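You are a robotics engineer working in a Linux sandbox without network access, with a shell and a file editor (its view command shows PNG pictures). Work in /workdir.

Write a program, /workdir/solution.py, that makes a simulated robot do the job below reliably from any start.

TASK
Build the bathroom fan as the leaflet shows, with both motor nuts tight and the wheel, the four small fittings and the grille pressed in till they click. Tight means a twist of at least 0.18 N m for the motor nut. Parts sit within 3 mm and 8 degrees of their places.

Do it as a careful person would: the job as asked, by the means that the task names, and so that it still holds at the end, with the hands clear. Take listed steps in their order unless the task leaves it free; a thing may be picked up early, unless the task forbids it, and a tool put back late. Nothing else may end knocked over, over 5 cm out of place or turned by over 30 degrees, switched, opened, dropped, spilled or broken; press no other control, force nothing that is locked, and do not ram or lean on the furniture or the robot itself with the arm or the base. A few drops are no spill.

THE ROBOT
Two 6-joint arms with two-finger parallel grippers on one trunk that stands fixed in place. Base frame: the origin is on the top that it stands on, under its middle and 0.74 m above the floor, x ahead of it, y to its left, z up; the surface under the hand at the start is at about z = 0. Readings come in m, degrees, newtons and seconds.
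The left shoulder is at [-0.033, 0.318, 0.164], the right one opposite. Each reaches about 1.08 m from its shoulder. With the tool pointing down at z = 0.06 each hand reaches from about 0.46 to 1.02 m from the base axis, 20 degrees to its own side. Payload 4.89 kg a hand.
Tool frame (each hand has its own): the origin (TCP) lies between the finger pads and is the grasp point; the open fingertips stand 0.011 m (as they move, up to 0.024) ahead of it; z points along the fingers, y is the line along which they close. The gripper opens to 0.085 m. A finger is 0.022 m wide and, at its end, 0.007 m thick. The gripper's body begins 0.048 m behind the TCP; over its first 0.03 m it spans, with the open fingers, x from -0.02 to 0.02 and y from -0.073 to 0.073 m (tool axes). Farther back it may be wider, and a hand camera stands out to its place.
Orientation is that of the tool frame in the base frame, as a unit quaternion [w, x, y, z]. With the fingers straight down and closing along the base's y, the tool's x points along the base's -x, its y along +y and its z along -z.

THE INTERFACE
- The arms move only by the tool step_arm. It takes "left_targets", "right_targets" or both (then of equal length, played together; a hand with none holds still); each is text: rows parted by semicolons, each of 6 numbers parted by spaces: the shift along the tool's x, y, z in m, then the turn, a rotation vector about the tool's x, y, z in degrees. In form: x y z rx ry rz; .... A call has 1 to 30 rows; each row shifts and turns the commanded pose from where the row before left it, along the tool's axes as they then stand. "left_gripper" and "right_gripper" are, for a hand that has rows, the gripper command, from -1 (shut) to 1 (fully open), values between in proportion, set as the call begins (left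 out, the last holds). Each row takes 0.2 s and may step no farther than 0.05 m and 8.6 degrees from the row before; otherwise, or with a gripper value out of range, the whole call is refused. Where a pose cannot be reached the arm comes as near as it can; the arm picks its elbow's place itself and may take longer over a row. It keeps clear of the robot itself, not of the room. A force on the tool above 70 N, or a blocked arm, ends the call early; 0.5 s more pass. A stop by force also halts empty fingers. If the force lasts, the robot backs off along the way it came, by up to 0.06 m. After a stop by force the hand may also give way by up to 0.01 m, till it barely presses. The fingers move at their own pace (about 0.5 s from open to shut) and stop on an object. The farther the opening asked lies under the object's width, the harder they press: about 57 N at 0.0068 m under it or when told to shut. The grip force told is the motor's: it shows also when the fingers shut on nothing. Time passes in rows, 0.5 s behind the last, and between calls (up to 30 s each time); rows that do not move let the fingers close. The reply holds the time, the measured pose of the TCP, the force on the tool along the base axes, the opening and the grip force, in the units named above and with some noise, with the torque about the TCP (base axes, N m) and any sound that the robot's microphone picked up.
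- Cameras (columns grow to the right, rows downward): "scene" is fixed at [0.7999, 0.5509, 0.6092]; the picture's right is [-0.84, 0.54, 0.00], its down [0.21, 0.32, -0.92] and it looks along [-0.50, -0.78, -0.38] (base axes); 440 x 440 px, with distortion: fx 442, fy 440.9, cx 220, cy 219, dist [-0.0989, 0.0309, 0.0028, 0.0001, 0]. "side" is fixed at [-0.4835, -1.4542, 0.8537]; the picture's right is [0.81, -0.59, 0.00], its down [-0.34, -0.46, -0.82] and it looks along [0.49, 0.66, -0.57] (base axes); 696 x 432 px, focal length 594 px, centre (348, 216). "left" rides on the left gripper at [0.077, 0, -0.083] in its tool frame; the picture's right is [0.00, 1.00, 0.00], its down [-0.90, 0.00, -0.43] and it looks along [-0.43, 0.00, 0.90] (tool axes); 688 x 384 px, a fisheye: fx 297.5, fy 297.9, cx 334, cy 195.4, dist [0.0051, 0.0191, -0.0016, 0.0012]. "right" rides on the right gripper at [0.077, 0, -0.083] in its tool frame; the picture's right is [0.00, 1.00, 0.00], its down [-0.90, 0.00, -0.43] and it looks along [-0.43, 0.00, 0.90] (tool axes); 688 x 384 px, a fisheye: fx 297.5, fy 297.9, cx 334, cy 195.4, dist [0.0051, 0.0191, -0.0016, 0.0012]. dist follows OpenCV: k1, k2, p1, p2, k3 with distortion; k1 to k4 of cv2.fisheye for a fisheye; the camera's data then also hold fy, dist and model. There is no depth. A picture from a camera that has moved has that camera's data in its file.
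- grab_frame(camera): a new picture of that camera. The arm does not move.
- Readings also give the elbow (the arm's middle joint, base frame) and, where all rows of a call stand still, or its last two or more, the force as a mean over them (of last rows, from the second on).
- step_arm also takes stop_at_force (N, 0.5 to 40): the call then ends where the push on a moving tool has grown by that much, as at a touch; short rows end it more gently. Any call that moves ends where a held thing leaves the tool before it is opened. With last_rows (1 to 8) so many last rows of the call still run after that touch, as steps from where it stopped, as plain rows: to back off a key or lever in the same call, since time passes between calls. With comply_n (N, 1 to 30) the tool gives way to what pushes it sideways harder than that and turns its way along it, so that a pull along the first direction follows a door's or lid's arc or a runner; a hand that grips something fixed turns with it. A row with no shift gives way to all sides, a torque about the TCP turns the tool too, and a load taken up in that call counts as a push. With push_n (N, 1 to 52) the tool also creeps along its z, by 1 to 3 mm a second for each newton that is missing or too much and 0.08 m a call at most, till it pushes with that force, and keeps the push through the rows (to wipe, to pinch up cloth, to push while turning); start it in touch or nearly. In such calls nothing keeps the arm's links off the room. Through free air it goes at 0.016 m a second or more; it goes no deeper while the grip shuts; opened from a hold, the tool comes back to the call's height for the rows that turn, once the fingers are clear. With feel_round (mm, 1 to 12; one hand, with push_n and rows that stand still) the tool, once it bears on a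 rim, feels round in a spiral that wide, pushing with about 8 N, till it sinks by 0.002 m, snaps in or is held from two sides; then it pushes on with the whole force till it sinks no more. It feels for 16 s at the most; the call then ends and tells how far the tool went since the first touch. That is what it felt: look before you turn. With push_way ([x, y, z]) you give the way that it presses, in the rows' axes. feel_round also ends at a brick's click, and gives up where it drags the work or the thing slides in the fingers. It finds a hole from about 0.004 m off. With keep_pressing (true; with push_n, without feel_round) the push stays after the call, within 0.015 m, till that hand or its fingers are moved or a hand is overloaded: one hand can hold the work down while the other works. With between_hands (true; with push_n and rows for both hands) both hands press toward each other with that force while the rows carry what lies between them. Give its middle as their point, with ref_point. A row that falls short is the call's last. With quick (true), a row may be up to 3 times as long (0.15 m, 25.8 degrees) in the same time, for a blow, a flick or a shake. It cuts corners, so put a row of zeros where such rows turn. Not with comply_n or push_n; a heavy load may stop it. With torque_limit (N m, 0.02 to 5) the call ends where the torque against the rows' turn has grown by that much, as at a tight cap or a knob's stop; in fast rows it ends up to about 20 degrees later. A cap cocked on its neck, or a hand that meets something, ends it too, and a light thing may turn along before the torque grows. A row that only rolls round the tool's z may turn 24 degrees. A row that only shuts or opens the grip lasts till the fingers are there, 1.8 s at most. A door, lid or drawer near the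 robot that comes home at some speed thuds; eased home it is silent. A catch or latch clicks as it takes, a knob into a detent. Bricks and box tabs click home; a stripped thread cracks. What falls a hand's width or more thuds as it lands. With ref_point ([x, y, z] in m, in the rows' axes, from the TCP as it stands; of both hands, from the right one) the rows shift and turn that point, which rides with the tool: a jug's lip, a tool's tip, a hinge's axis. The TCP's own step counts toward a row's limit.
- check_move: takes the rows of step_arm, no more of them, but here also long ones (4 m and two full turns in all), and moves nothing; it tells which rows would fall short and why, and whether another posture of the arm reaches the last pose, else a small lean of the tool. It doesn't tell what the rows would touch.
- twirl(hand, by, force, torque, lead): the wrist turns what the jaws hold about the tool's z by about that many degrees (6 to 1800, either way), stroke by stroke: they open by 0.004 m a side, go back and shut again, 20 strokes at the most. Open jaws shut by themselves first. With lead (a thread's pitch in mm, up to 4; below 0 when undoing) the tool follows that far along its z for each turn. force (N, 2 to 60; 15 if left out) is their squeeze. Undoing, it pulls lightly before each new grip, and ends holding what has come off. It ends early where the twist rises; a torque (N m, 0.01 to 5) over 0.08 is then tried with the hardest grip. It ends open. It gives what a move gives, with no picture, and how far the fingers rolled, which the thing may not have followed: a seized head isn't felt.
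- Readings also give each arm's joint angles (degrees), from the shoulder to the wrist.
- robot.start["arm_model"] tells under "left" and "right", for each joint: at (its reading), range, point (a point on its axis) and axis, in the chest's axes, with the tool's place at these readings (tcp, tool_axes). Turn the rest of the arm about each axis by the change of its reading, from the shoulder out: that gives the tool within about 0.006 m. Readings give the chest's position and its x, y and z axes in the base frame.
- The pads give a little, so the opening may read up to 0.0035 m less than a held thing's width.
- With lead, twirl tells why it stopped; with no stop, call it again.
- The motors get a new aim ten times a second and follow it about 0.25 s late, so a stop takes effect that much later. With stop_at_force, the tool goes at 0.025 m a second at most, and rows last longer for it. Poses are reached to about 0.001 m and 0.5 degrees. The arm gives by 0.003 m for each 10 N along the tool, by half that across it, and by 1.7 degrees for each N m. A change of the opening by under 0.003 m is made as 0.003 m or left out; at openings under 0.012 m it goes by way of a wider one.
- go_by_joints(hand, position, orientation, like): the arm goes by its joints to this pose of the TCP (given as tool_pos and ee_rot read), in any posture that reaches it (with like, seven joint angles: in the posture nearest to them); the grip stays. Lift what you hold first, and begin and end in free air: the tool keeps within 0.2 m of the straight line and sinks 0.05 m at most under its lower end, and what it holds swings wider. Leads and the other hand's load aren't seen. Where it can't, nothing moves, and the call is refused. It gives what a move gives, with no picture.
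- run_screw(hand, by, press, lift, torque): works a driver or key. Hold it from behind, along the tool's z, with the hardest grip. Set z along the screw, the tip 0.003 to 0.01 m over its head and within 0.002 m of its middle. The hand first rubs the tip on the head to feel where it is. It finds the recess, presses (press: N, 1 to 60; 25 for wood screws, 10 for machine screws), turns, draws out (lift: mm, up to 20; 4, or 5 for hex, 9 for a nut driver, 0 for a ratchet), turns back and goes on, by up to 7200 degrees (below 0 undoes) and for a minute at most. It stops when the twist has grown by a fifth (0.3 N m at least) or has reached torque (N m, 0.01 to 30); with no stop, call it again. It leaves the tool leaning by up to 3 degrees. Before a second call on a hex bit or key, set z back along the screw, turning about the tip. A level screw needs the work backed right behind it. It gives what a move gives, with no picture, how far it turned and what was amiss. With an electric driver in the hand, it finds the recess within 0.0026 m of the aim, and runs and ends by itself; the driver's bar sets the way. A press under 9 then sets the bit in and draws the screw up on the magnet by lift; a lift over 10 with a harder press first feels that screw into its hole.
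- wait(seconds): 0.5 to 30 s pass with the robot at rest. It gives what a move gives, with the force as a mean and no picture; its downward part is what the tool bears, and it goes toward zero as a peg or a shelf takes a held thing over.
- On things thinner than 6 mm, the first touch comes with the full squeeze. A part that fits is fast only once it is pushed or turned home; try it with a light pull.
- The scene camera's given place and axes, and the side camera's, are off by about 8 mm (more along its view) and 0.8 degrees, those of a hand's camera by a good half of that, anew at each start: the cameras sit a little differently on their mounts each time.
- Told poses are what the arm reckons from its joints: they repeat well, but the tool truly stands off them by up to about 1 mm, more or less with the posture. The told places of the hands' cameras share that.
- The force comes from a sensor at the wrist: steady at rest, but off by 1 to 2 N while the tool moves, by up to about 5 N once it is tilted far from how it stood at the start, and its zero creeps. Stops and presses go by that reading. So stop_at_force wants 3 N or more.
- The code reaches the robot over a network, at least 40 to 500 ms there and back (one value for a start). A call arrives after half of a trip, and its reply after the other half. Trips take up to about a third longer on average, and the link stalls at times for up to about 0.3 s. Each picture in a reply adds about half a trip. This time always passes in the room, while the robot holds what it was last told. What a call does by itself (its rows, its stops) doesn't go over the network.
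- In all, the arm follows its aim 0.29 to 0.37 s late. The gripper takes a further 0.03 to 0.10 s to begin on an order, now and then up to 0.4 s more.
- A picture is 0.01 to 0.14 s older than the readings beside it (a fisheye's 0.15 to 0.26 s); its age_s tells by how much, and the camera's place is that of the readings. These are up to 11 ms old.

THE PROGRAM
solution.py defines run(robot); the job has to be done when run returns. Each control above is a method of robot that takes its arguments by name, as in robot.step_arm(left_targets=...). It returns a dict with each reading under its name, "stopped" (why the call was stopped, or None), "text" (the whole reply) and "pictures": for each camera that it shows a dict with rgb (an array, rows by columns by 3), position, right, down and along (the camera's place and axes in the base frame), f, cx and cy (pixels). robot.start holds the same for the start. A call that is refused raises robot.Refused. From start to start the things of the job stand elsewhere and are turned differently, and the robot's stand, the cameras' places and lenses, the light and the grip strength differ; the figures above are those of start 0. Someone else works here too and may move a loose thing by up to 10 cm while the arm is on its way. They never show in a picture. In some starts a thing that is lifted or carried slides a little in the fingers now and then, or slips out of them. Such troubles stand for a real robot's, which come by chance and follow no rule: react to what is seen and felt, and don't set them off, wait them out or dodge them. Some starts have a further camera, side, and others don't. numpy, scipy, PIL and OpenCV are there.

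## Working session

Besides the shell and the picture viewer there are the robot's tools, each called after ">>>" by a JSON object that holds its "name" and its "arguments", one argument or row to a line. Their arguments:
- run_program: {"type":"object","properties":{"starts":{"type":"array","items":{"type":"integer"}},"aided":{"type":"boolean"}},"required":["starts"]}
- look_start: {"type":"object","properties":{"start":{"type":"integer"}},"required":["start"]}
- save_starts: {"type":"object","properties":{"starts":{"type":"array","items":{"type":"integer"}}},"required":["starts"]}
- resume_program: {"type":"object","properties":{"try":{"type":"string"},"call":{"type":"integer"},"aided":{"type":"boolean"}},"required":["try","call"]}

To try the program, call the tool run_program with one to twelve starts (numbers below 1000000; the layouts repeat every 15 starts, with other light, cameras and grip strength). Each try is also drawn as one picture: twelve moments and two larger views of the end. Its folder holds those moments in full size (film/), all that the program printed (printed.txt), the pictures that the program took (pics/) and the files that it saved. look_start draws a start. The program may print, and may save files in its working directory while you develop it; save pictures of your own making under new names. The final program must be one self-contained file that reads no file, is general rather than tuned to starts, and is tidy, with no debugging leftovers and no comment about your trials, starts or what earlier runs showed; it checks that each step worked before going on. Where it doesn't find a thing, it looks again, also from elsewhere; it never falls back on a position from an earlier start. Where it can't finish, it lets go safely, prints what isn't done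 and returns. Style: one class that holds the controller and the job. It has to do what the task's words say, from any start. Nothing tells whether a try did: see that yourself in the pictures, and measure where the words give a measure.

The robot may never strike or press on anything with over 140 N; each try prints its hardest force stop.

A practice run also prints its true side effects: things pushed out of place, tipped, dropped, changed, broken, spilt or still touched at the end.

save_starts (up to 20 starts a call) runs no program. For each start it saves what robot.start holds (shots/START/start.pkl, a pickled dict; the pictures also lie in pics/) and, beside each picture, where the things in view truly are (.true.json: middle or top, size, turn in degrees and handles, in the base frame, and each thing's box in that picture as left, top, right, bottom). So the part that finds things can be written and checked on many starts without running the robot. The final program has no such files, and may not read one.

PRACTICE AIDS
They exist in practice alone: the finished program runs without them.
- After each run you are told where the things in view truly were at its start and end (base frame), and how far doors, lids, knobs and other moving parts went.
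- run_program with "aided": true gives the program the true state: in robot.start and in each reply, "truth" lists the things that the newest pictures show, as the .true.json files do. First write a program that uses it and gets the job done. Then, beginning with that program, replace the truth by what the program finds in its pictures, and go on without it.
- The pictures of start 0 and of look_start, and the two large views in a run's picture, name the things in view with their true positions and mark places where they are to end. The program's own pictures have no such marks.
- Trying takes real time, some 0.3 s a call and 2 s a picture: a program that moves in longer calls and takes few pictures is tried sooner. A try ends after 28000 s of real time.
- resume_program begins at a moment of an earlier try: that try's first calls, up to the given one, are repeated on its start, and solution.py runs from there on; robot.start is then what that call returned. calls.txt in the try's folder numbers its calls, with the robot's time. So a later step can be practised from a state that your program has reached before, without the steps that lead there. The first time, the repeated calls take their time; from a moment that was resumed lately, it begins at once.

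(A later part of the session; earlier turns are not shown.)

View /workdir/view/a.png

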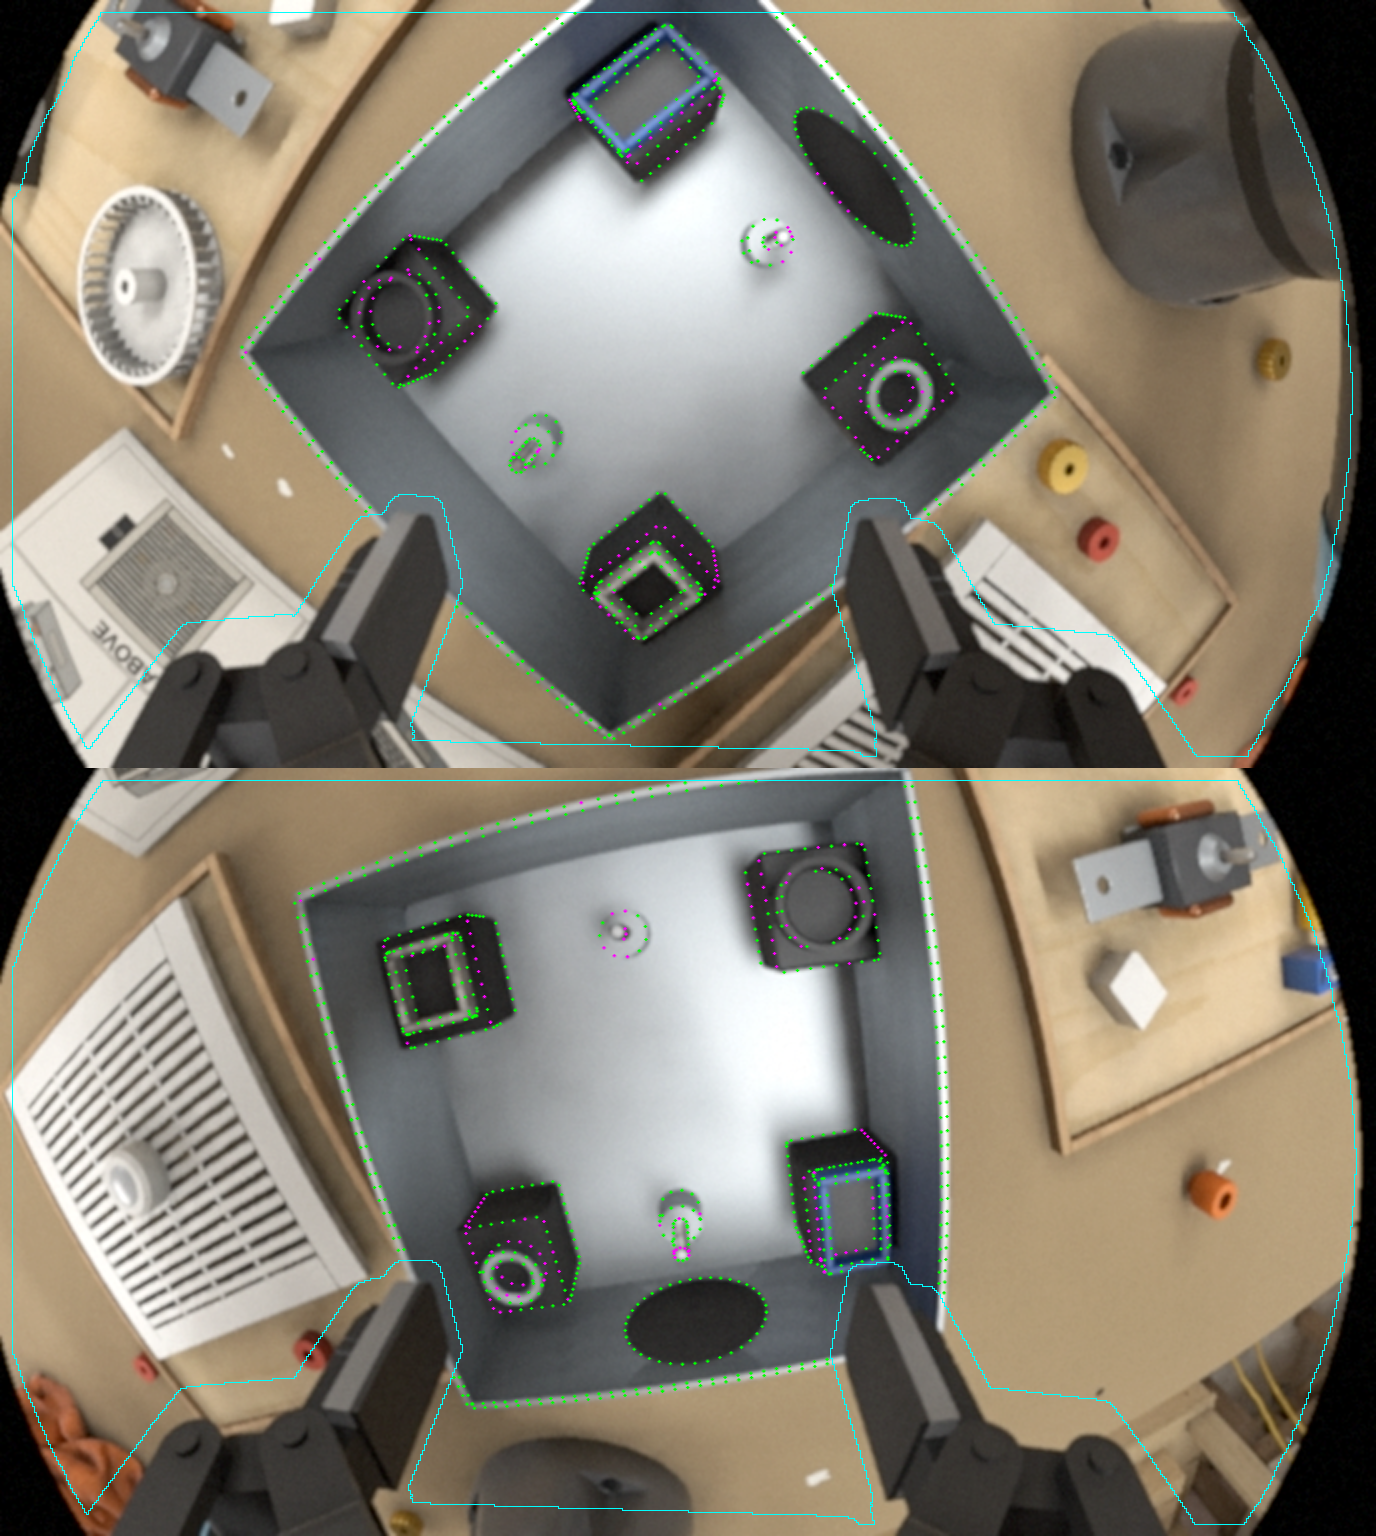

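```bash
cd /workdir && wc -l src/*.py dev/*.py tools/*.py && ls runs
```

```text
   61 src/a_head.py
  265 src/b_models.py
  145 src/c_motion.py
   67 src/d_vision.py
   33 dev/base.py
   14 dev/d1.py
   24 dev/e1.py
   24 dev/m1.py
   24 dev/m2.py
   19 dev/m3.py
   22 dev/m4.py
   25 dev/m5.py
   31 dev/mlib.py
   23 dev/r1.py
   16 dev/r2.py
   43 tools/cam.py
  137 tools/core0.py
   55 tools/lib0.py
   29 tools/m_cal.py
   23 tools/m_grip.py
   33 tools/m_house.py
   32 tools/m_parts.py
   25 tools/m_parts2.py
   16 tools/m_rail.py
   36 tools/off.py
    9 tools/t_cal.py
   13 tools/truth_table.py
 1244 total
002_start0
003_start0
004_start0
005_start0
006_start0
007_start0
008_start0
009_start0
010_start0
011_start0
012_start0
013_start0
014_start0
015_start0
016_start1
016_start2
016_start3
016_start4
016_start5
016_start6
016_start7
016_start8
```

```bash
cd /workdir && cat src/a_head.py src/b_models.py
```

```text
"""Builds the bathroom fan in the leaflet's order.

Every thing is a small solid model that is fitted to the edges in the hand cameras' pictures.
The right hand does the work; the left one is parked out of its way.
Poses are 4 x 4 matrices in metres and angles are degrees; the models are written in millimetres.
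"""
import itertools
from types import SimpleNamespace as Record

import cv2
import numpy as np
from numpy.linalg import inv, norm
from scipy.spatial.transform import Rotation


def shift(x=0.0, y=0.0, z=0.0):
    pose = np.eye(4)
    pose[:3, 3] = x, y, z
    return pose


def turn(x=0.0, y=0.0, z=0.0):
    pose = np.eye(4)
    pose[:3, :3] = cv2.Rodrigues(np.radians([x, y, z], dtype=float))[0]
    return pose


def turn_of(pose):
    return Rotation.from_matrix(pose[:3, :3]).as_rotvec(degrees=True)


def carry(pose, points):
    return np.asarray(points) @ pose[:3, :3].T + pose[:3, 3]


def wrap(angle, period=360):
    return (angle + period / 2) % period - period / 2


def bearing(vector):
    return np.degrees(np.arctan2(vector[1], vector[0]))


def heading_to(angle):
    return np.array([np.cos(np.radians(angle)), np.sin(np.radians(angle)), 0.0])


def hanging(point, yaw, lean=0.0):
    """A tool pose with the fingers down. The camera looks toward yaw; a positive lean lifts it."""
    return shift(*point) @ turn(z=yaw) @ turn(y=180 + lean)


def yaw_of(pose):
    return bearing(pose[:3, 1]) - 90


def rows(start, poses):
    steps = [inv(a) @ b for a, b in zip([start] + poses, poses)]
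    return '; '.join(' '.join(f'{value:.6f}' for value in [*step[:3, 3], *turn_of(step)]) for step in steps)


# ---- solid models

def box(x0, x1, y0, y1, z0, z1, colour):
    low, high = np.sort([[x0, y0, z0], [x1, y1, z1]], axis=0) / 1000
    return Record(round=False, low=low, high=high, colour=colour)


def tube(u, v, radius, w0, w1, colour, bore=0.0, axis=2):
    """A cylinder from w0 to w1 along the given axis; u and v place it on the two axes that follow."""
    order = [(axis + 1) % 3, (axis + 2) % 3, axis]
    back = np.argsort(order)
    low = np.array([u - radius, v - radius, w0])[back] / 1000
    high = np.array([u + radius, v + radius, w1])[back] / 1000
    return Record(round=True, low=low, high=high, colour=colour, order=order, back=back,
                  radius=radius / 1000, bore=bore / 1000, half=(w1 - w0) / 2000)


def frame(x, y, half_x, half_y, wall, z0, z1, colour):
    """Four walls round an opening of the given half sizes."""
    out_x, out_y = half_x + wall, half_y + wall
    return ([box(x + s * half_x, x + s * out_x, y - out_y, y + out_y, z0, z1, colour) for s in (-1, 1)]
            + [box(x - out_x, x + out_x, y + s * half_y, y + s * out_y, z0, z1, colour) for s in (-1, 1)])


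def solid(parts, colour, period=0, **facts):
    """A thing's model. Its colour is what gives it away in a picture; it looks the same after a turn
    by period about z (0: round)."""
    low, high = np.min([part.low for part in parts], axis=0), np.max([part.high for part in parts], axis=0)
    corners = np.array(list(itertools.product(*zip(low, high))))
    return Record(parts=parts, colour=colour, period=period, size=high - low, centre=(low + high) / 2,
                  corners=corners, radius=norm(high - low) / 2, **facts)


WOOD, RIM, PLANK = (165, 140, 100), (150, 115, 78), (205, 175, 120)
WHITE, CREAM, STEEL, GREY = (215, 215, 215), (200, 196, 184), (165, 170, 172), (135, 143, 150)
SLATE, BLACK = (68, 68, 68), (32, 32, 32)
RED, ORANGE, COPPER = (185, 55, 48), (225, 100, 45), (175, 100, 60)
YELLOW, BRASS, BLUE = (220, 175, 30), (185, 148, 45), (45, 85, 175)

MODELS = {
    'housing': solid(
        frame(0, 0, 97.6, 92.6, 2.4, 0, 82, GREY) + [box(-100, 100, -95, 95, 0, 3, GREY)]
        + [tube(0, 40.5, 31, 97.3, 100.3, BLACK, axis=0),
           box(38.5, 81.5, -87.5, -52.5, 3, 40, BLACK), tube(60, -70, 12.6, 40, 49, WHITE, bore=9),
           box(-81.5, -38.5, -87.5, -52.5, 3, 40, BLACK), *frame(-60, -70, 12.5, 10.5, 3, 40, 49, CREAM),
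           box(38.5, 81.5, 52.5, 87.5, 3, 40, BLACK), *frame(60, 70, 18.5, 10.5, 3, 40, 49, BLUE),
           box(-81.5, -38.5, 52.5, 91.5, 3, 40, BLACK), tube(-60, 72, 16.2, 40, 49, BLACK, bore=13)]
        + [part for s in (-1, 1) for part in (
            tube(62 * s, 0, 9, 3, 20, STEEL), tube(62 * s, 0, 3, 20, 46, STEEL),
            box(100, 109, 43.5 * s, 49 * s, 0, 60, GREY), box(107, 109, 37.5 * s, 49 * s, 0, 60, GREY))],
        GREY, 360),
    'board': solid(frame(0, 0, 130, 145, 5, 0, 12, RIM) + [box(-135, 135, -150, 150, 0, 6, PLANK)], PLANK, 180),
    'mount': solid([tube(0, 0, 11, 0, 12, RED, bore=3.5)], RED),
    'motor': solid(
        [box(-28, 28, -18, 18, 0, 38, SLATE), box(-75, 75, -14, 14, 24, 26, STEEL),
         box(-16, 16, -26, 26, 4, 34, COPPER), tube(0, 0, 9, 38, 45, STEEL), tube(0, 0, 3, 45, 64, STEEL),
         tube(-62, 0, 4, 25, 26.1, SLATE), tube(62, 0, 4, 25, 26.1, SLATE)], SLATE, 180),
    'nut': solid([tube(0, 0, 12.9, 0, 15, BRASS), tube(0, 0, 3, -0.05, 15.05, BLACK)], BRASS),
    'wheel': solid(
        [tube(0, 0, 50, 0, 2.5, WHITE), tube(0, 0, 49, 2.5, 20, STEEL, bore=42), tube(0, 0, 50, 20, 22.5, WHITE, bore=46),
         tube(0, 0, 9, 2.5, 26, WHITE), tube(0, 0, 3, 25, 26.05, SLATE)], WHITE),
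    'gland': solid([tube(0, 0, 12, 9, 28, ORANGE, bore=5.5), tube(0, 0, 8, 0, 9, ORANGE)], ORANGE),
    'receptacle': solid(
        [box(-12, 12, -10, 10, 0, 30, CREAM)] + [box(5.5 * s, 7 * s, -3.5, 3.5, 29, 30.05, BLACK) for s in (-1, 1)],
        CREAM, 180),
    'sensor': solid([box(-18, 18, -10, 10, 0, 30, BLUE), tube(0, 0, 5, 30, 32, WHITE)], BLUE, 180),
    'capacitor': solid([tube(0, 0, 12.5, 0, 36, YELLOW), tube(0, 0, 9, 36, 37, BLACK)], YELLOW),
    'collar': solid(
        [box(-21, -17, -42, 42, 0, 76, SLATE), tube(0, 38, 34, -17, 21, SLATE, axis=0),
         box(-6, 19.5, -4, 4, 70, 90, SLATE), tube(0, 38, 30.6, -21.1, -20, STEEL, axis=0)], SLATE, 360),
    'grille': solid(
        [box(-111, 111, -106, 106, 7, 14, WHITE), box(-97, 97, -92, 92, 0, 7, WHITE), tube(0, 0, 20, 14, 30, WHITE),
         tube(0, 0, 13, 30, 33, WHITE)], WHITE, 180),
}

WIDEST = 0.085
WRIST_LENGTH, WRIST_OFFSET = 0.242, 0.134
PARKING = (0.38, 0.34, 0.33)
CAMERA_SLACK = (6, 6, 6, 1, 1, 1)


def model_of(name):
    return MODELS[name.split()[0]]


def fingertip(gap):
    """How far the fingertips stand ahead of the tool's origin at this opening."""
    return np.sqrt(0.0575 ** 2 - (gap / 2 - 0.0057) ** 2) - 0.033


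def hand_pieces(gap):
    """The gripper and its camera as convex pieces, each given by points on it in the tool's frame."""
    g, t = gap * 500, fingertip(gap) * 1000
    knuckle = 60 + 0.35 * g
    finger = [(-11, 11, [(g, t), (g + 7.5, t), (g + 7.5, t - 44), (g, t - 44)]),
              (-11, 11, [(g + 7, t - 6), (g + 12.5, t - 8), (g + 13, t - 44), (g + 7, t - 44)]),
              (-14, 14, [(g, t - 38), (g + 13, t - 38), (g + 20, t - 44), (g + 31, t - 44), (g + 31, t - 58), (g, t - 58)]),
              (-14, 14, [(g + 14, t - 50), (g + 31, t - 44), (knuckle, -62), (knuckle, -80), (40, -85)]),
              (-20, 20, [(g - 2, t - 50), (g + 14, t - 50), (22, -85), (4, -85)])]
    body = [(-20, 20, [(-25, -48), (25, -48), (42, -85), (-42, -85)]),
            (-38, 38, [(-38, -100), (38, -100), (38, -160), (-38, -160)]),
            (-56, -30, [(-20, -83), (20, -83), (20, -120), (-20, -120)]),
            (35, 98, [(-28, -77), (28, -77), (28, -125), (-28, -125)])]
    pieces = []
    for x0, x1, outline in finger + [(a, b, np.multiply(o, (-1, 1))) for a, b, o in finger] + body:
        step = 4 if x1 - x0 < 25 else 12
        ring = np.vstack([np.linspace(a, b, int(norm(a - b) / step) + 2)
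                          for a, b in zip(np.array(outline), np.roll(outline, -1, axis=0))])
        pieces.append(np.vstack([np.c_[np.full(len(ring), x), ring]
                                 for x in np.linspace(x0, x1, (x1 - x0) // step + 2)]) / 1000)
    return pieces


def distances(model, points):
    """How far each point, in the model's frame, lies outside the model (below zero: inside)."""
    nearest = np.full(len(points), np.inf)
    for part in model.parts:
        local = points - (part.low + part.high) / 2
        if part.round:
            u, v, w = local[:, part.order].T
            out = np.hypot(u, v)
            excess = np.c_[np.maximum(out - part.radius, part.bore - out if part.bore else -1), abs(w) - part.half]
        else:
            excess = abs(local) - (part.high - part.low) / 2
        nearest = np.minimum(nearest, norm(np.maximum(excess, 0), axis=1) + np.minimum(excess.max(axis=1), 0))
    return nearest


# ---- pictures of the models

def project(view, points):
    """The pixels at which the fisheye camera sees these points."""
    local = carry(inv(view.pose), points)
    out = np.maximum(np.hypot(local[..., 0], local[..., 1]), 1e-12)
    angle = np.arctan2(out, local[..., 2])
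    return view.centre + view.focal * local[..., :2] * (angle * np.polyval(view.lens, angle ** 2) / out)[..., None]


def sight(view, pixels):
    """The directions in which these pixels look."""
    flat = (np.asarray(pixels, float) - view.centre) / view.focal
    out = angle = np.maximum(norm(flat, axis=-1, keepdims=True), 1e-9)
    for _ in range(8):
        angle = out / np.polyval(view.lens, angle ** 2)
    return np.concatenate([flat * np.sin(angle) / out, np.cos(angle)], axis=-1) @ view.pose[:3, :3].T


def sample(image, pixels):
    pixels = pixels.astype(np.float32)
    return cv2.remap(image, pixels[..., 0], pixels[..., 1], cv2.INTER_LINEAR)


def hits(part, origin, rays):
    """Yields the rays that meet each face of a part, with their depths and the face's normals."""
    first, second = (part.low - origin) / rays, (part.high - origin) / rays
    near = np.minimum(first, second)
    depth = near.max(axis=1)
    met = np.flatnonzero(depth < np.maximum(first, second).min(axis=1))
    if not part.round:
        yield met, depth[met], np.eye(3)[near[met].argmax(axis=1)] * -np.sign(rays[met])
        return
    start, rays = (origin - (part.low + part.high) / 2)[part.order], rays[met][:, part.order]
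    a, b = (rays[:, :2] ** 2).sum(axis=1), rays[:, :2] @ start[:2]
    for radius, side in ((part.radius, 1), (part.bore, -1))[:2 if part.bore else 1]:
        root = b * b - a * (start[:2] @ start[:2] - radius ** 2)
        depth = (-b - side * np.sqrt(np.maximum(root, 0))) / a
        point = start + depth[:, None] * rays
        good = (root > 0) & (abs(point[:, 2]) < part.half)
        yield met[good], depth[good], (point[good] * (side / radius, side / radius, 0))[:, part.back]
    facing = -np.sign(rays[:, 2])
    depth = (facing * part.half - start[2]) / rays[:, 2]
    out = norm(start[:2] + depth[:, None] * rays[:, :2], axis=1)
    good = (out < part.radius) & (out >= part.bore)
    yield met[good], depth[good], np.outer(facing[good], (0, 0, 1))[:, part.back]


def render(scene, origin, rays):
    """What each ray meets among the scene's (model, pose) pairs, or else on the table: its depth, its
    colour, how much light that gets, and the number of the thing (-1 for the table)."""
    depth = origin[2] / np.maximum(-rays[:, 2], 1e-3) + 0.01
    colour, light, owner = np.full((len(rays), 3), WOOD, float), np.ones(len(rays)), np.full(len(rays), -1)
    for number, (model, pose) in enumerate(scene):
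        toward = carry(pose, model.centre) - origin
        near = np.flatnonzero(toward @ toward - (rays @ toward) ** 2 < model.radius ** 2)
        start, local = carry(inv(pose), origin), rays[near] @ pose[:3, :3] + 1e-12
        for part in model.parts if len(near) else ():
            for met, far, normals in hits(part, start, local):
                front = (far > 0) & (far < depth[near[met]])
                index = near[met[front]]
                depth[index], colour[index], owner[index] = far[front], part.colour, number
                light[index] = 0.62 + 0.38 * np.maximum(normals[front] @ pose[2, :3], -0.5)
    return Record(depth=depth, colour=colour, light=light, owner=owner)


def wireframe(model, origin, step):
    """Points on a model's edges and on its cylinders' outlines as seen from origin, with their tangents."""
    points, tangents = [], []

    def line(a, b):
        count = int(norm(b - a) / step + 0.5)
        points.append(a + np.outer((np.arange(count) + 0.5) / max(count, 1), b - a))
        tangents.append(np.tile((b - a) / norm(b - a), (count, 1)))

    for part in model.parts:
        if not part.round:
            corners = np.array(list(itertools.product(*zip(part.low, part.high))))
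            for corner, bit in itertools.product(range(8), (1, 2, 4)):
                if not corner & bit:
                    line(corners[corner], corners[corner | bit])
            continue
        middle, axes = (part.low + part.high) / 2, np.eye(3)[part.order]
        for radius, end in itertools.product(filter(None, (part.radius, part.bore)), (-part.half, part.half)):
            angles = np.linspace(0, 2 * np.pi, max(10, int(2 * np.pi * radius / step)), endpoint=False)
            points.append(middle + end * axes[2] + radius * np.c_[np.cos(angles), np.sin(angles)] @ axes[:2])
            tangents.append(np.c_[-np.sin(angles), np.cos(angles)] @ axes[:2])
        seen_from = axes[:2] @ (origin - middle)
        spread = np.degrees(np.arccos(min(1, part.radius / max(norm(seen_from), 1e-9))))
        for side in (-spread, spread):
            flank = middle + part.radius * heading_to(bearing(seen_from) + side) @ axes
            line(flank - part.half * axes[2], flank + part.half * axes[2])
    return np.vstack(points), np.vstack(tangents)


def unit(vectors):
    return vectors / np.maximum(norm(vectors, axis=-1, keepdims=True), 1e-12)


def expected_edges(view, model, pose, others):
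    """The model's edge points that should show in a view, with their pixels, normals and steps in colour."""
    origin = view.pose[:3, 3]
    step = max(model.radius / 30, norm(carry(pose, model.centre) - origin) / 150)
    points, tangents = wireframe(model, carry(inv(pose), origin), step)
    points, tangents = carry(pose, points), tangents @ pose[:3, :3].T
    pixels, rays = project(view, points), unit(points - origin)
    across = np.cross(rays, tangents)
    keep = (sample(view.clear, pixels[None])[0] > 0.99) & (norm(across, axis=1) > 0.3)
    points, tangents, pixels, rays, across = points[keep], tangents[keep], pixels[keep], rays[keep], unit(across[keep])
    sides = render([(model, pose)] + others, origin, unit(np.vstack([rays + 0.002 * across, rays - 0.002 * across])))
    depths, colours = sides.depth.reshape(2, -1), (sides.colour * sides.light[:, None]).reshape(2, -1, 3)
    distance, change = norm(points - origin, axis=1), colours[0] - colours[1]
    keep = ((abs(depths.min(axis=0) - distance) < 0.007) & (depths.max(axis=0) > distance - 0.0015)
            & (norm(change, axis=1) > 18) & (sides.owner.reshape(2, -1) == 0).any(axis=0))
    points, pixels = points[keep], pixels[keep]
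    normals = unit(project(view, points + 1e-4 * tangents[keep]) - pixels)[:, ::-1] * (-1, 1)
    normals *= np.sign(((project(view, points + 1e-4 * across[keep]) - pixels) * normals).sum(axis=1))[:, None]
    return Record(points=points, pixels=pixels, normals=normals, change=unit(change[keep]))


def match_edges(view, edges, span):
    """How many pixels along its normal each edge truly lies, and how much to trust that."""
    offsets = np.arange(-span - 1, span + 1.01, 0.5)
    line = edges.pixels[:, None] + offsets[:, None] * edges.normals[:, None]
    along = edges.normals[:, None, ::-1] * (-1, 1)
    profile = sum(sample(view.image, line + k * along) for k in (-1, 0, 1)) / 3
    slope, offsets = profile[:, 2:] - profile[:, :-2], offsets[1:-1]
    strength = np.maximum((slope * edges.change[:, None]).sum(axis=2), 0.35 * norm(slope, axis=2))
    before, peak, after = strength[:, :-2], strength[:, 1:-1], strength[:, 2:]
    merit = np.where((peak > before) & (peak >= after) & (peak > 3.5), np.sqrt(peak), 0)
    merit *= np.exp(-(offsets[1:-1] / span) ** 2)
    best = np.arange(len(merit)), merit.argmax(axis=1)
    bend = np.minimum(before[best] - 2 * peak[best] + after[best], -1e-6)
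    found = offsets[1:-1][best[1]] + 0.25 * np.clip((before[best] - after[best]) / bend, -2, 2)
    return found, np.where(merit[best] > 0, np.minimum(peak[best] / 20, 1), 0)
```

```bash
cd /workdir && cat src/c_motion.py src/d_vision.py && cat tools/off.py tools/t_cal.py dev/base.py dev/d1.py build.py
```

```text
class FanBuilder:
    """The controller of the arm, the vision and the job."""

    def __init__(self, robot):
        self.robot = robot
        self.reading = dict(robot.start)
        self.arm = self.read_arm()
        self.aim = self.tool()
        self.mounting = np.eye(4)
        self.tint = None
        self.where = {}
        self.fitted = {}
        self.held = None
        self.heard = ''

    # ---- the arm

    def tool(self, hand='right'):
        w, x, y, z = self.reading[hand + '_ee_rot']
        pose = shift(*self.reading[hand + '_tool_pos'])
        pose[:3, :3] = Rotation.from_quat([x, y, z, w]).as_matrix()
        return pose

    def gap(self):
        return self.reading['right_finger_gap']

    def read_arm(self):
        model = self.reading['arm_model']['right']
        joints = [i for i, axis in enumerate(model['axis']) if norm(axis) > 0.5]
        chest = np.array(self.reading['chest position'])
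        home = shift(*(chest + model['tcp']))
        home[:3, :3] = np.transpose(model['tool_axes'])
        arm = Record(joints=joints, home=home, **{key: np.array(model[key], float)[joints]
                                                  for key in ('at', 'range', 'point', 'axis')})
        arm.point += chest
        arm.foot = arm.point[0, :2]
        return arm

    def polar(self, point):
        """Bearing and distance of a point from the arm's foot."""
        offset = np.asarray(point)[:2] - self.arm.foot
        return bearing(offset), norm(offset)

    def forward(self, angles):
        """The tool's pose, and each joint's point and axis, at these joint angles."""
        pose, points, axes = np.eye(4), [], []
        for point, axis, change in zip(self.arm.point, self.arm.axis, angles - self.arm.at):
            points.append(carry(pose, point))
            axes.append(pose[:3, :3] @ axis)
            link = turn(*(axis * change))
            link[:3, 3] = point - link[:3, :3] @ point
            pose = pose @ link
        return pose @ self.arm.home, np.array(points), np.array(axes)

    def posture(self, goal):
        """Joint angles for a tool pose with the elbow up, or None where it is out of the joints' reach."""
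        heading, distance = self.polar(carry(goal, [0, 0, -WRIST_LENGTH]))
        heading -= np.degrees(np.arcsin(min(1, WRIST_OFFSET / distance)))
        angles = np.array([heading, 0, 110, 110, 90, wrap(heading - yaw_of(goal))])
        for _ in range(25):
            pose, points, axes = self.forward(angles)
            miss = np.r_[goal[:3, 3] - pose[:3, 3], np.radians(turn_of(goal @ inv(pose)))]
            if norm(miss) < 1e-3:
                angles[5] = wrap(angles[5])
                inside = (angles > self.arm.range[:, 0] + 2) & (angles < self.arm.range[:, 1] - 2)
                return angles if inside.all() and 12 < angles[4] < 168 else None
            rates = np.vstack([np.cross(axes, pose[:3, 3] - points).T, axes.T])
            step = np.degrees(np.linalg.solve(rates.T @ rates + 1e-5 * np.eye(6), rates.T @ miss))
            angles = angles + step * min(1, 25 / np.abs(step).max())
        return None

    def path(self, goals, step=0.048):
        """Poses through the goals, a row apart. Long legs bend round the arm's foot, and the wrist
        turns the way that its range allows."""
        start, poses = self.aim, []
        angles = np.array(self.reading['right_joint angles'])[self.arm.joints]
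        for goal in goals:
            yaw, swing = yaw_of(start), wrap(yaw_of(goal) - yaw_of(start))
            ahead = self.posture(goal)
            if ahead is not None:
                rough = ahead[0] - angles[0] - ahead[5] + angles[5]
                swing, angles = rough + wrap(swing - rough), ahead
            lean = turn(z=-yaw) @ shift(*-start[:3, 3]) @ start
            bend = turn_of(inv(lean) @ turn(z=-yaw_of(goal)) @ goal)
            (first, near), (last, far) = self.polar(start[:3, 3]), self.polar(goal[:3, 3])
            arc = np.radians(abs(last - first)) * max(near, far)
            length = norm([arc, far - near, goal[2, 3] - start[2, 3]])
            count = int(max(length / step, norm([swing, norm(bend)]) / 8.2)) + 1
            for s in np.arange(1, count + 1) / count:
                point = (1 - s) * start[:3, 3] + s * goal[:3, 3]
                if arc > 0.1:
                    point[:2] = self.arm.foot + (near + s * (far - near)) * heading_to(first + s * (last - first))[:2]
                poses.append(shift(*point) @ turn(z=yaw + s * swing) @ lean @ turn(*(s * bend)))
            start = goal
        return poses

    def call(self, control, **arguments):
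        reply = getattr(self.robot, control)(**arguments)
        self.reading.update(reply)
        self.heard += reply.get('heard') or ''
        return reply

    def go(self, *goals, step=0.048, opening=None, **options):
        """Moves the right hand through the goals and returns why it stopped early, or None."""
        if opening is not None:
            options['right_gripper'] = float(np.clip(2 * opening / WIDEST - 1, -1, 1))
        poses = self.path(goals or [self.aim], step)
        for first in range(0, len(poses), 30):
            batch = poses[first:first + 30]
            reply = self.call('step_arm', right_targets=rows(self.aim, batch), **options)
            self.aim, reached = batch[-1].copy(), self.tool()
            miss = inv(self.aim) @ reached
            if 'now the measured one' in reply['text'] or norm(turn_of(miss)) > 1.5:
                self.aim = reached
            elif reply['stopped'] or norm(miss[:3, 3]) > 0.003:
                self.aim[:3, 3] = reached[:3, 3]
            if reply['stopped']:
                return reply['stopped']
        return None

    def settle(self, goal, within=0.0005):
        """Takes out what is left between the measured pose and the goal."""
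        for _ in range(3):
            miss = inv(goal) @ self.tool()
            if norm(miss[:2, 3]) < within and abs(miss[2, 3]) < 0.001 and norm(turn_of(miss)) < 0.45:
                return
            lag = inv(self.aim) @ self.tool()
            gain = 0.6 if norm(lag[:3, 3]) < 0.0015 else 0.9
            self.aim = self.aim @ shift(*(gain * lag[:3, 3])) @ turn(*(0.6 * turn_of(lag)))
            self.go(goal)

    def in_reach(self, goals):
        """Whether the arm can follow the goals from where it is without meeting the robot itself."""
        if any(self.posture(goal) is None for goal in goals):
            return False
        poses = self.path(goals)
        poses = poses[::-1][::len(poses) // 30 + 1][::-1]
        return 'fall short' not in self.robot.check_move(right_targets=rows(self.aim, poses))['text']

    def park_left_hand(self):
        start = self.tool('left')
        corners = [start[:3, 3], [PARKING[0], start[1, 3], PARKING[2]], PARKING]
        poses = [shift(*(point - start[:3, 3])) @ start for a, b in zip(corners, corners[1:])
                 for point in np.linspace(a, b, int(norm(np.subtract(a, b)) / 0.045) + 2)[1:]]
        self.call('step_arm', left_targets=rows(start, poses))

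    # ---- seeing

    def snapshot(self):
        """A picture from the right hand, with the colour cast taken out and the fingers marked."""
        picture = self.call('grab_frame', camera='right')['pictures']['right']
        told = shift(*picture['position'])
        told[:3, :3] = Rotation.from_matrix(np.transpose([picture[axis] for axis in ('right', 'down', 'along')])).as_matrix()
        view = Record(image=picture['rgb'].astype(np.float32), told=told, tool=self.tool(), gap=self.gap(),
                      centre=np.array([picture['cx'], picture['cy']]), focal=np.array([picture['f'], picture['fy']]),
                      lens=np.r_[picture['dist'][::-1], 1])
        self.mount_camera(view)
        return view

    def mount_camera(self, view):
        view.pose = view.told @ self.mounting
        height, width = view.image.shape[:2]
        lit = cv2.blur(view.image.max(axis=2), (5, 5)) > 6
        count, labels = cv2.connectedComponents(1 - lit.astype(np.uint8))
        corners = labels[[0, 0, -1, -1], [0, -1, 0, -1]]
        clear = np.uint8(~np.isin(labels, corners[corners > 0]))
        clear = cv2.erode(clear, np.ones((13, 13)), borderValue=0)
        for piece in hand_pieces(view.gap)[:11]:
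            hull = cv2.convexHull(project(view, carry(view.tool, piece)).round().astype(np.int32))
            cv2.fillConvexPoly(clear, hull, 0)
            cv2.polylines(clear, [hull], True, 0, 7)
        view.clear = clear.astype(np.float32)

    def scene(self, *without):
        return [(model_of(name), pose) for name, pose in self.where.items() if name not in without]

    def fit(self, name, pose, views, slack, spans=(6, 4, 2.5, 2), calibrate=False):
        """Moves a model onto the edges in the views. Slack holds how far it is likely to be off: shifts
        along the base's axes in mm and turns about them in degrees. Returns the pose and the share of
        the model's edges that the pictures bear out."""
        model, others = model_of(name), self.scene(name)
        scale = np.r_[slack, CAMERA_SLACK if calibrate else np.zeros(6)] * np.tile(np.repeat([0.001, np.pi / 180], 3), 2)
        total, share = np.zeros(12), 0.0
        for span in spans:
            middle, rates, offsets, weights = carry(pose, model.centre), [], [], []
            for view in views:
                edges = expected_edges(view, model, pose, others)
                if len(edges.points) < 8:
                    continue
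                pull = np.stack([((project(view, edges.points + 1e-5 * axis) - edges.pixels) * edges.normals).sum(axis=1)
                                 for axis in np.eye(3)], axis=1) / 1e-5
                axes = view.pose[:3, :3]
                rates.append(np.hstack([pull, np.cross(edges.points - middle, pull), -pull @ axes,
                                        -np.cross(edges.points - view.pose[:3, 3], pull) @ axes]) * scale)
                offset, weight = match_edges(view, edges, span)
                offsets.append(offset)
                weights.append(weight)
            if not rates:
                return pose, 0.0
            rates, offsets, weights, step = np.vstack(rates), np.hstack(offsets), np.hstack(weights), np.zeros(12)
            for _ in range(8):
                trust = rates.T * weights / (1 + ((offsets - rates @ step) / (0.25 * span)) ** 2)
                step = np.linalg.solve(trust @ rates + 4 * np.eye(12), trust @ offsets - 4 * total)
            total += step
            share = np.mean((abs(offsets - rates @ step) < 1.1) * np.minimum(3 * weights, 1))
            step *= scale
            pose = shift(*(middle + step[:3])) @ turn(*np.degrees(step[3:6])) @ shift(*-middle) @ pose
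            if calibrate:
                self.mounting = self.mounting @ shift(*step[6:9]) @ turn(*np.degrees(step[9:]))
                for view in views:
                    self.mount_camera(view)
        return pose, share
"""offline harness: replays stored pictures through the program's vision"""
import sys,glob,pickle,time,numpy as np,cv2
src=''.join(open(f).read() for f in sorted(glob.glob('/workdir/src/*.py')))
exec(compile(src,'sol','exec'),globals())
def f3(v,k=1000,n=1): return '['+' '.join('%.*f'%(n,x*k) for x in np.ravel(v))+']'
class Fake:
    def __init__(s,run):
        s.shots=[x for x in pickle.load(open(glob.glob(f'/workdir/runs/{run}*/shots.pkl')[0],'rb'))]
        s.start=s.shots[0][2]; s.k=0
    def grab_frame(s,camera):
        n,p,r=s.shots[s.k]; return {**r,'pictures':{'right':p}}
    def index(s,n): return [x[0] for x in s.shots].index(str(n))
def setup(run):
    r=Fake(run);return r,FanBuilder(r)
def view(b,k):
    b.robot.k=k;return b.snapshot()
KIND={'fan housing':'housing','motor mount':'mount','fan motor':'motor','duct collar':'collar','motor nut':'nut','motor capacitor':'capacitor','blower wheel':'wheel','fan grille':'grille','fan receptacle':'receptacle','cable gland':'gland','humidity sensor':'sensor','fan parts board':'board','fan grille board':'board'}
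def truths(r,ks=None):
    out=[]
    for k,(n,p,rep) in enumerate(r.shots):
        if ks is not None and k not in ks: continue
        for t in rep.get('truth',[]):
            if t['name'] in KIND and not any(o['name']==t['name'] and norm(np.subtract(o['centre'],t['centre']))<.008 for o in out): out.append({**t,'kind':KIND[t['name']]})
    return out
def tpose(t):
    m=MODELS[t['kind']];return shift(*t['centre'])@turn(z=t['yaw'])@shift(*-m.centre)
def overlay(b,v,names=None,z=2,mask=True):
    im=cv2.resize(np.clip(255*(v.image/255)**.8,0,255).astype(np.uint8),None,fx=z,fy=z,interpolation=cv2.INTER_CUBIC)
    if mask: im[cv2.morphologyEx(cv2.resize(v.clear,None,fx=z,fy=z,interpolation=0),cv2.MORPH_GRADIENT,np.ones((2,2)))>0]=(0,255,255)
    for n in names or b.where:
        e=expected_edges(v,model_of(n),b.where[n],b.scene(n))
        if len(e.points)==0: continue
        o,w=match_edges(v,e,2)
        for u,oo,ww in zip(e.pixels,o,w): cv2.circle(im,tuple((((u+.5)*z-.5)*8).round().astype(int).tolist()),8,(0,255,0) if abs(oo)<1.1 and ww>.15 else (255,0,255),-1,cv2.LINE_AA,3)
    return im
def show(im,n='a'): cv2.imwrite(f'/workdir/view/{n}.png',np.ascontiguousarray(im[:,:,::-1]))
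import sys;sys.path.insert(0,'/workdir/tools')
from off import *
for s in range(1,9):
    r,b=setup(f'016_start{s}');V=[view(b,k) for k in range(9)];T=truths(r);t0=time.time()
    h=[t for t in T if t['kind']=='housing'][0];P=tpose(h)@shift(.003,-.003)@turn(z=2)
    P,q=b.fit('housing',P,V[2:3]+V[5:],(10,10,0,0,0,5),(14,10,7,4,3,2,2),True);b.where['housing']=P
    print(s,f3(P[:3,3]-tpose(h)[:3,3]),'%.1f'%wrap(bearing(P[:3,0])-h['yaw']),'q%.2f'%q,f3(b.mounting[:3,3]),f3(turn_of(b.mounting),1,2),'%.1fs'%(time.time()-t0),'table',[f3(np.median(np.log(v.image[v.clear>0]+1)@np.array([[1,0,.33],[-1,-1,.33],[0,1,.33]]),0),1,2) for v in V[0:5:2]])
    if s==4: show(np.vstack([overlay(b,V[5]),overlay(b,V[8])]))
    pickle.dump((b.mounting,P),open(f'/workdir/view/cal_{s}.pkl','wb'))
import pickle, time, traceback, re
def f3(v, k=1000, n=1): return '[' + ' '.join('%.*f' % (n, x * k) for x in np.ravel(v)) + ']'
def fp(T): return 'None' if T is None else f3(T[:3, 3]) + ' yaw %.1f z%s' % (yaw_of(T), f3(T[:3, 2], 1, 2))
KNOWN = re.compile(r'^(time_s|left_|right_|chest|right joints|left joints|truth|stops so far)')
class Spy:
    def __init__(s, robot):
        s.r = robot; s.start = robot.start; s.Refused = robot.Refused; s.n = 0; s.shots = []; s.last = {k: v for k, v in robot.start.items() if k not in ('pictures', 'truth')}; s.truth = robot.start.get('truth'); s.f = open('log.txt', 'w')
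    def log(s, *a): print(*a, file=s.f, flush=True)
    def __getattr__(s, name):
        def f(**kw):
            r = getattr(s.r, name)(**kw); s.n += 1
            if r.get('truth'): s.truth = r['truth']
            if name == 'grab_frame':
                s.shots.append((str(s.n), r['pictures'][kw['camera']], {**s.last, **{k: v for k, v in r.items() if k != 'pictures'}}))
                s.log(s.n, 'pic', kw['camera']); return r
            if name == 'check_move':
                s.log(s.n, 'check', r['text'][:150]); return r
            s.last = {**s.last, **{k: v for k, v in r.items() if k not in ('pictures', 'truth')}}
            h = kw.get('hand') or ('left' if 'left_targets' in kw else 'right')
            o = {k: (round(v, 3) if isinstance(v, float) else v) for k, v in kw.items() if not k.endswith('targets') and k != 'hand'}
            w, x, y, z = r[h + '_ee_rot']; T = shift(*r[h + '_tool_pos']); T[:3, :3] = Rotation.from_quat([x, y, z, w]).as_matrix()
            extra = [l.replace("the force on the tool changed by as much as was asked; the commanded pose now lies on the row\x27s line, as far along as the tool got","TOUCH") for l in r['text'].split('\n') if not KNOWN.match(l)]
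            s.log(s.n, 't%.0f' % r['time_s'], h[0].upper(), name if name != 'step_arm' else 'x%d' % (kw[h + '_targets'].count(';') + 1), o or '', fp(T), 'F', f3(r[h + '_ft_force'], 1), 'Tz %.2f' % r[h + '_ft_torque'][2],
                  'g %.1f/%.0f' % (r[h + '_finger_gap'] * 1000, r[h + '_grasp_force']), *extra)
            return r
        return f
    def save(s): pickle.dump(s.shots, open('shots.pkl', 'wb'))
def run(robot):
    spy = Spy(robot)
    try: main(spy)
    except Exception:
        spy.log(traceback.format_exc()); print(traceback.format_exc()[-600:])
    finally: spy.save()
CAMP=np.array([0.077,0,-0.083])
def look(t,yaw,lean,d,off=20):
    T=hanging([0,0,0],yaw,lean); a=np.radians(off); T[:3,3]=np.array(t)-T[:3,:3]@(np.array([-np.sin(a),0,np.cos(a)])*d+CAMP); return T
def main(r):
    b=FanBuilder(r); seen={}
    def pic(T):
        b.go(T,T); b.call('grab_frame',camera='right')
        for t in r.truth: seen[t['name'],tuple(t['centre'])]=t
    b.park_left_hand(); b.go(opening=.085)
    for x,y,yaw in ((.3,-.99,-90),(.33,-.83,-90),(.33,-.6,-30),(.3,-.37,40),(.28,-.2,90)):
        pic(look((x,y,0),yaw,15,.31))
    h=[t for (n,c),t in seen.items() if n=='fan housing'][0]; c=np.array(h['centre']); be=b.polar(c)[0]
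    for dy,lean,d in ((70,15,.21),(-20,0,.25),(-100,20,.2),(-170,5,.22)):
        T=look(c,be+dy,lean,d); r.log('reach',b.in_reach([T])); pic(T)
import sys,glob
s=''.join(open(f).read() for f in sorted(glob.glob('/workdir/src/*.py')))
if len(sys.argv)>1:
    s+='\n\n'+open('/workdir/dev/base.py').read()
    for a in sys.argv[1:]:
        s+='\n\n'+(open(f'/workdir/dev/{a}.py').read() if '=' not in a else a+'\n')
open('/workdir/solution.py','w').write(s)
compile(s,'solution.py','exec')
```

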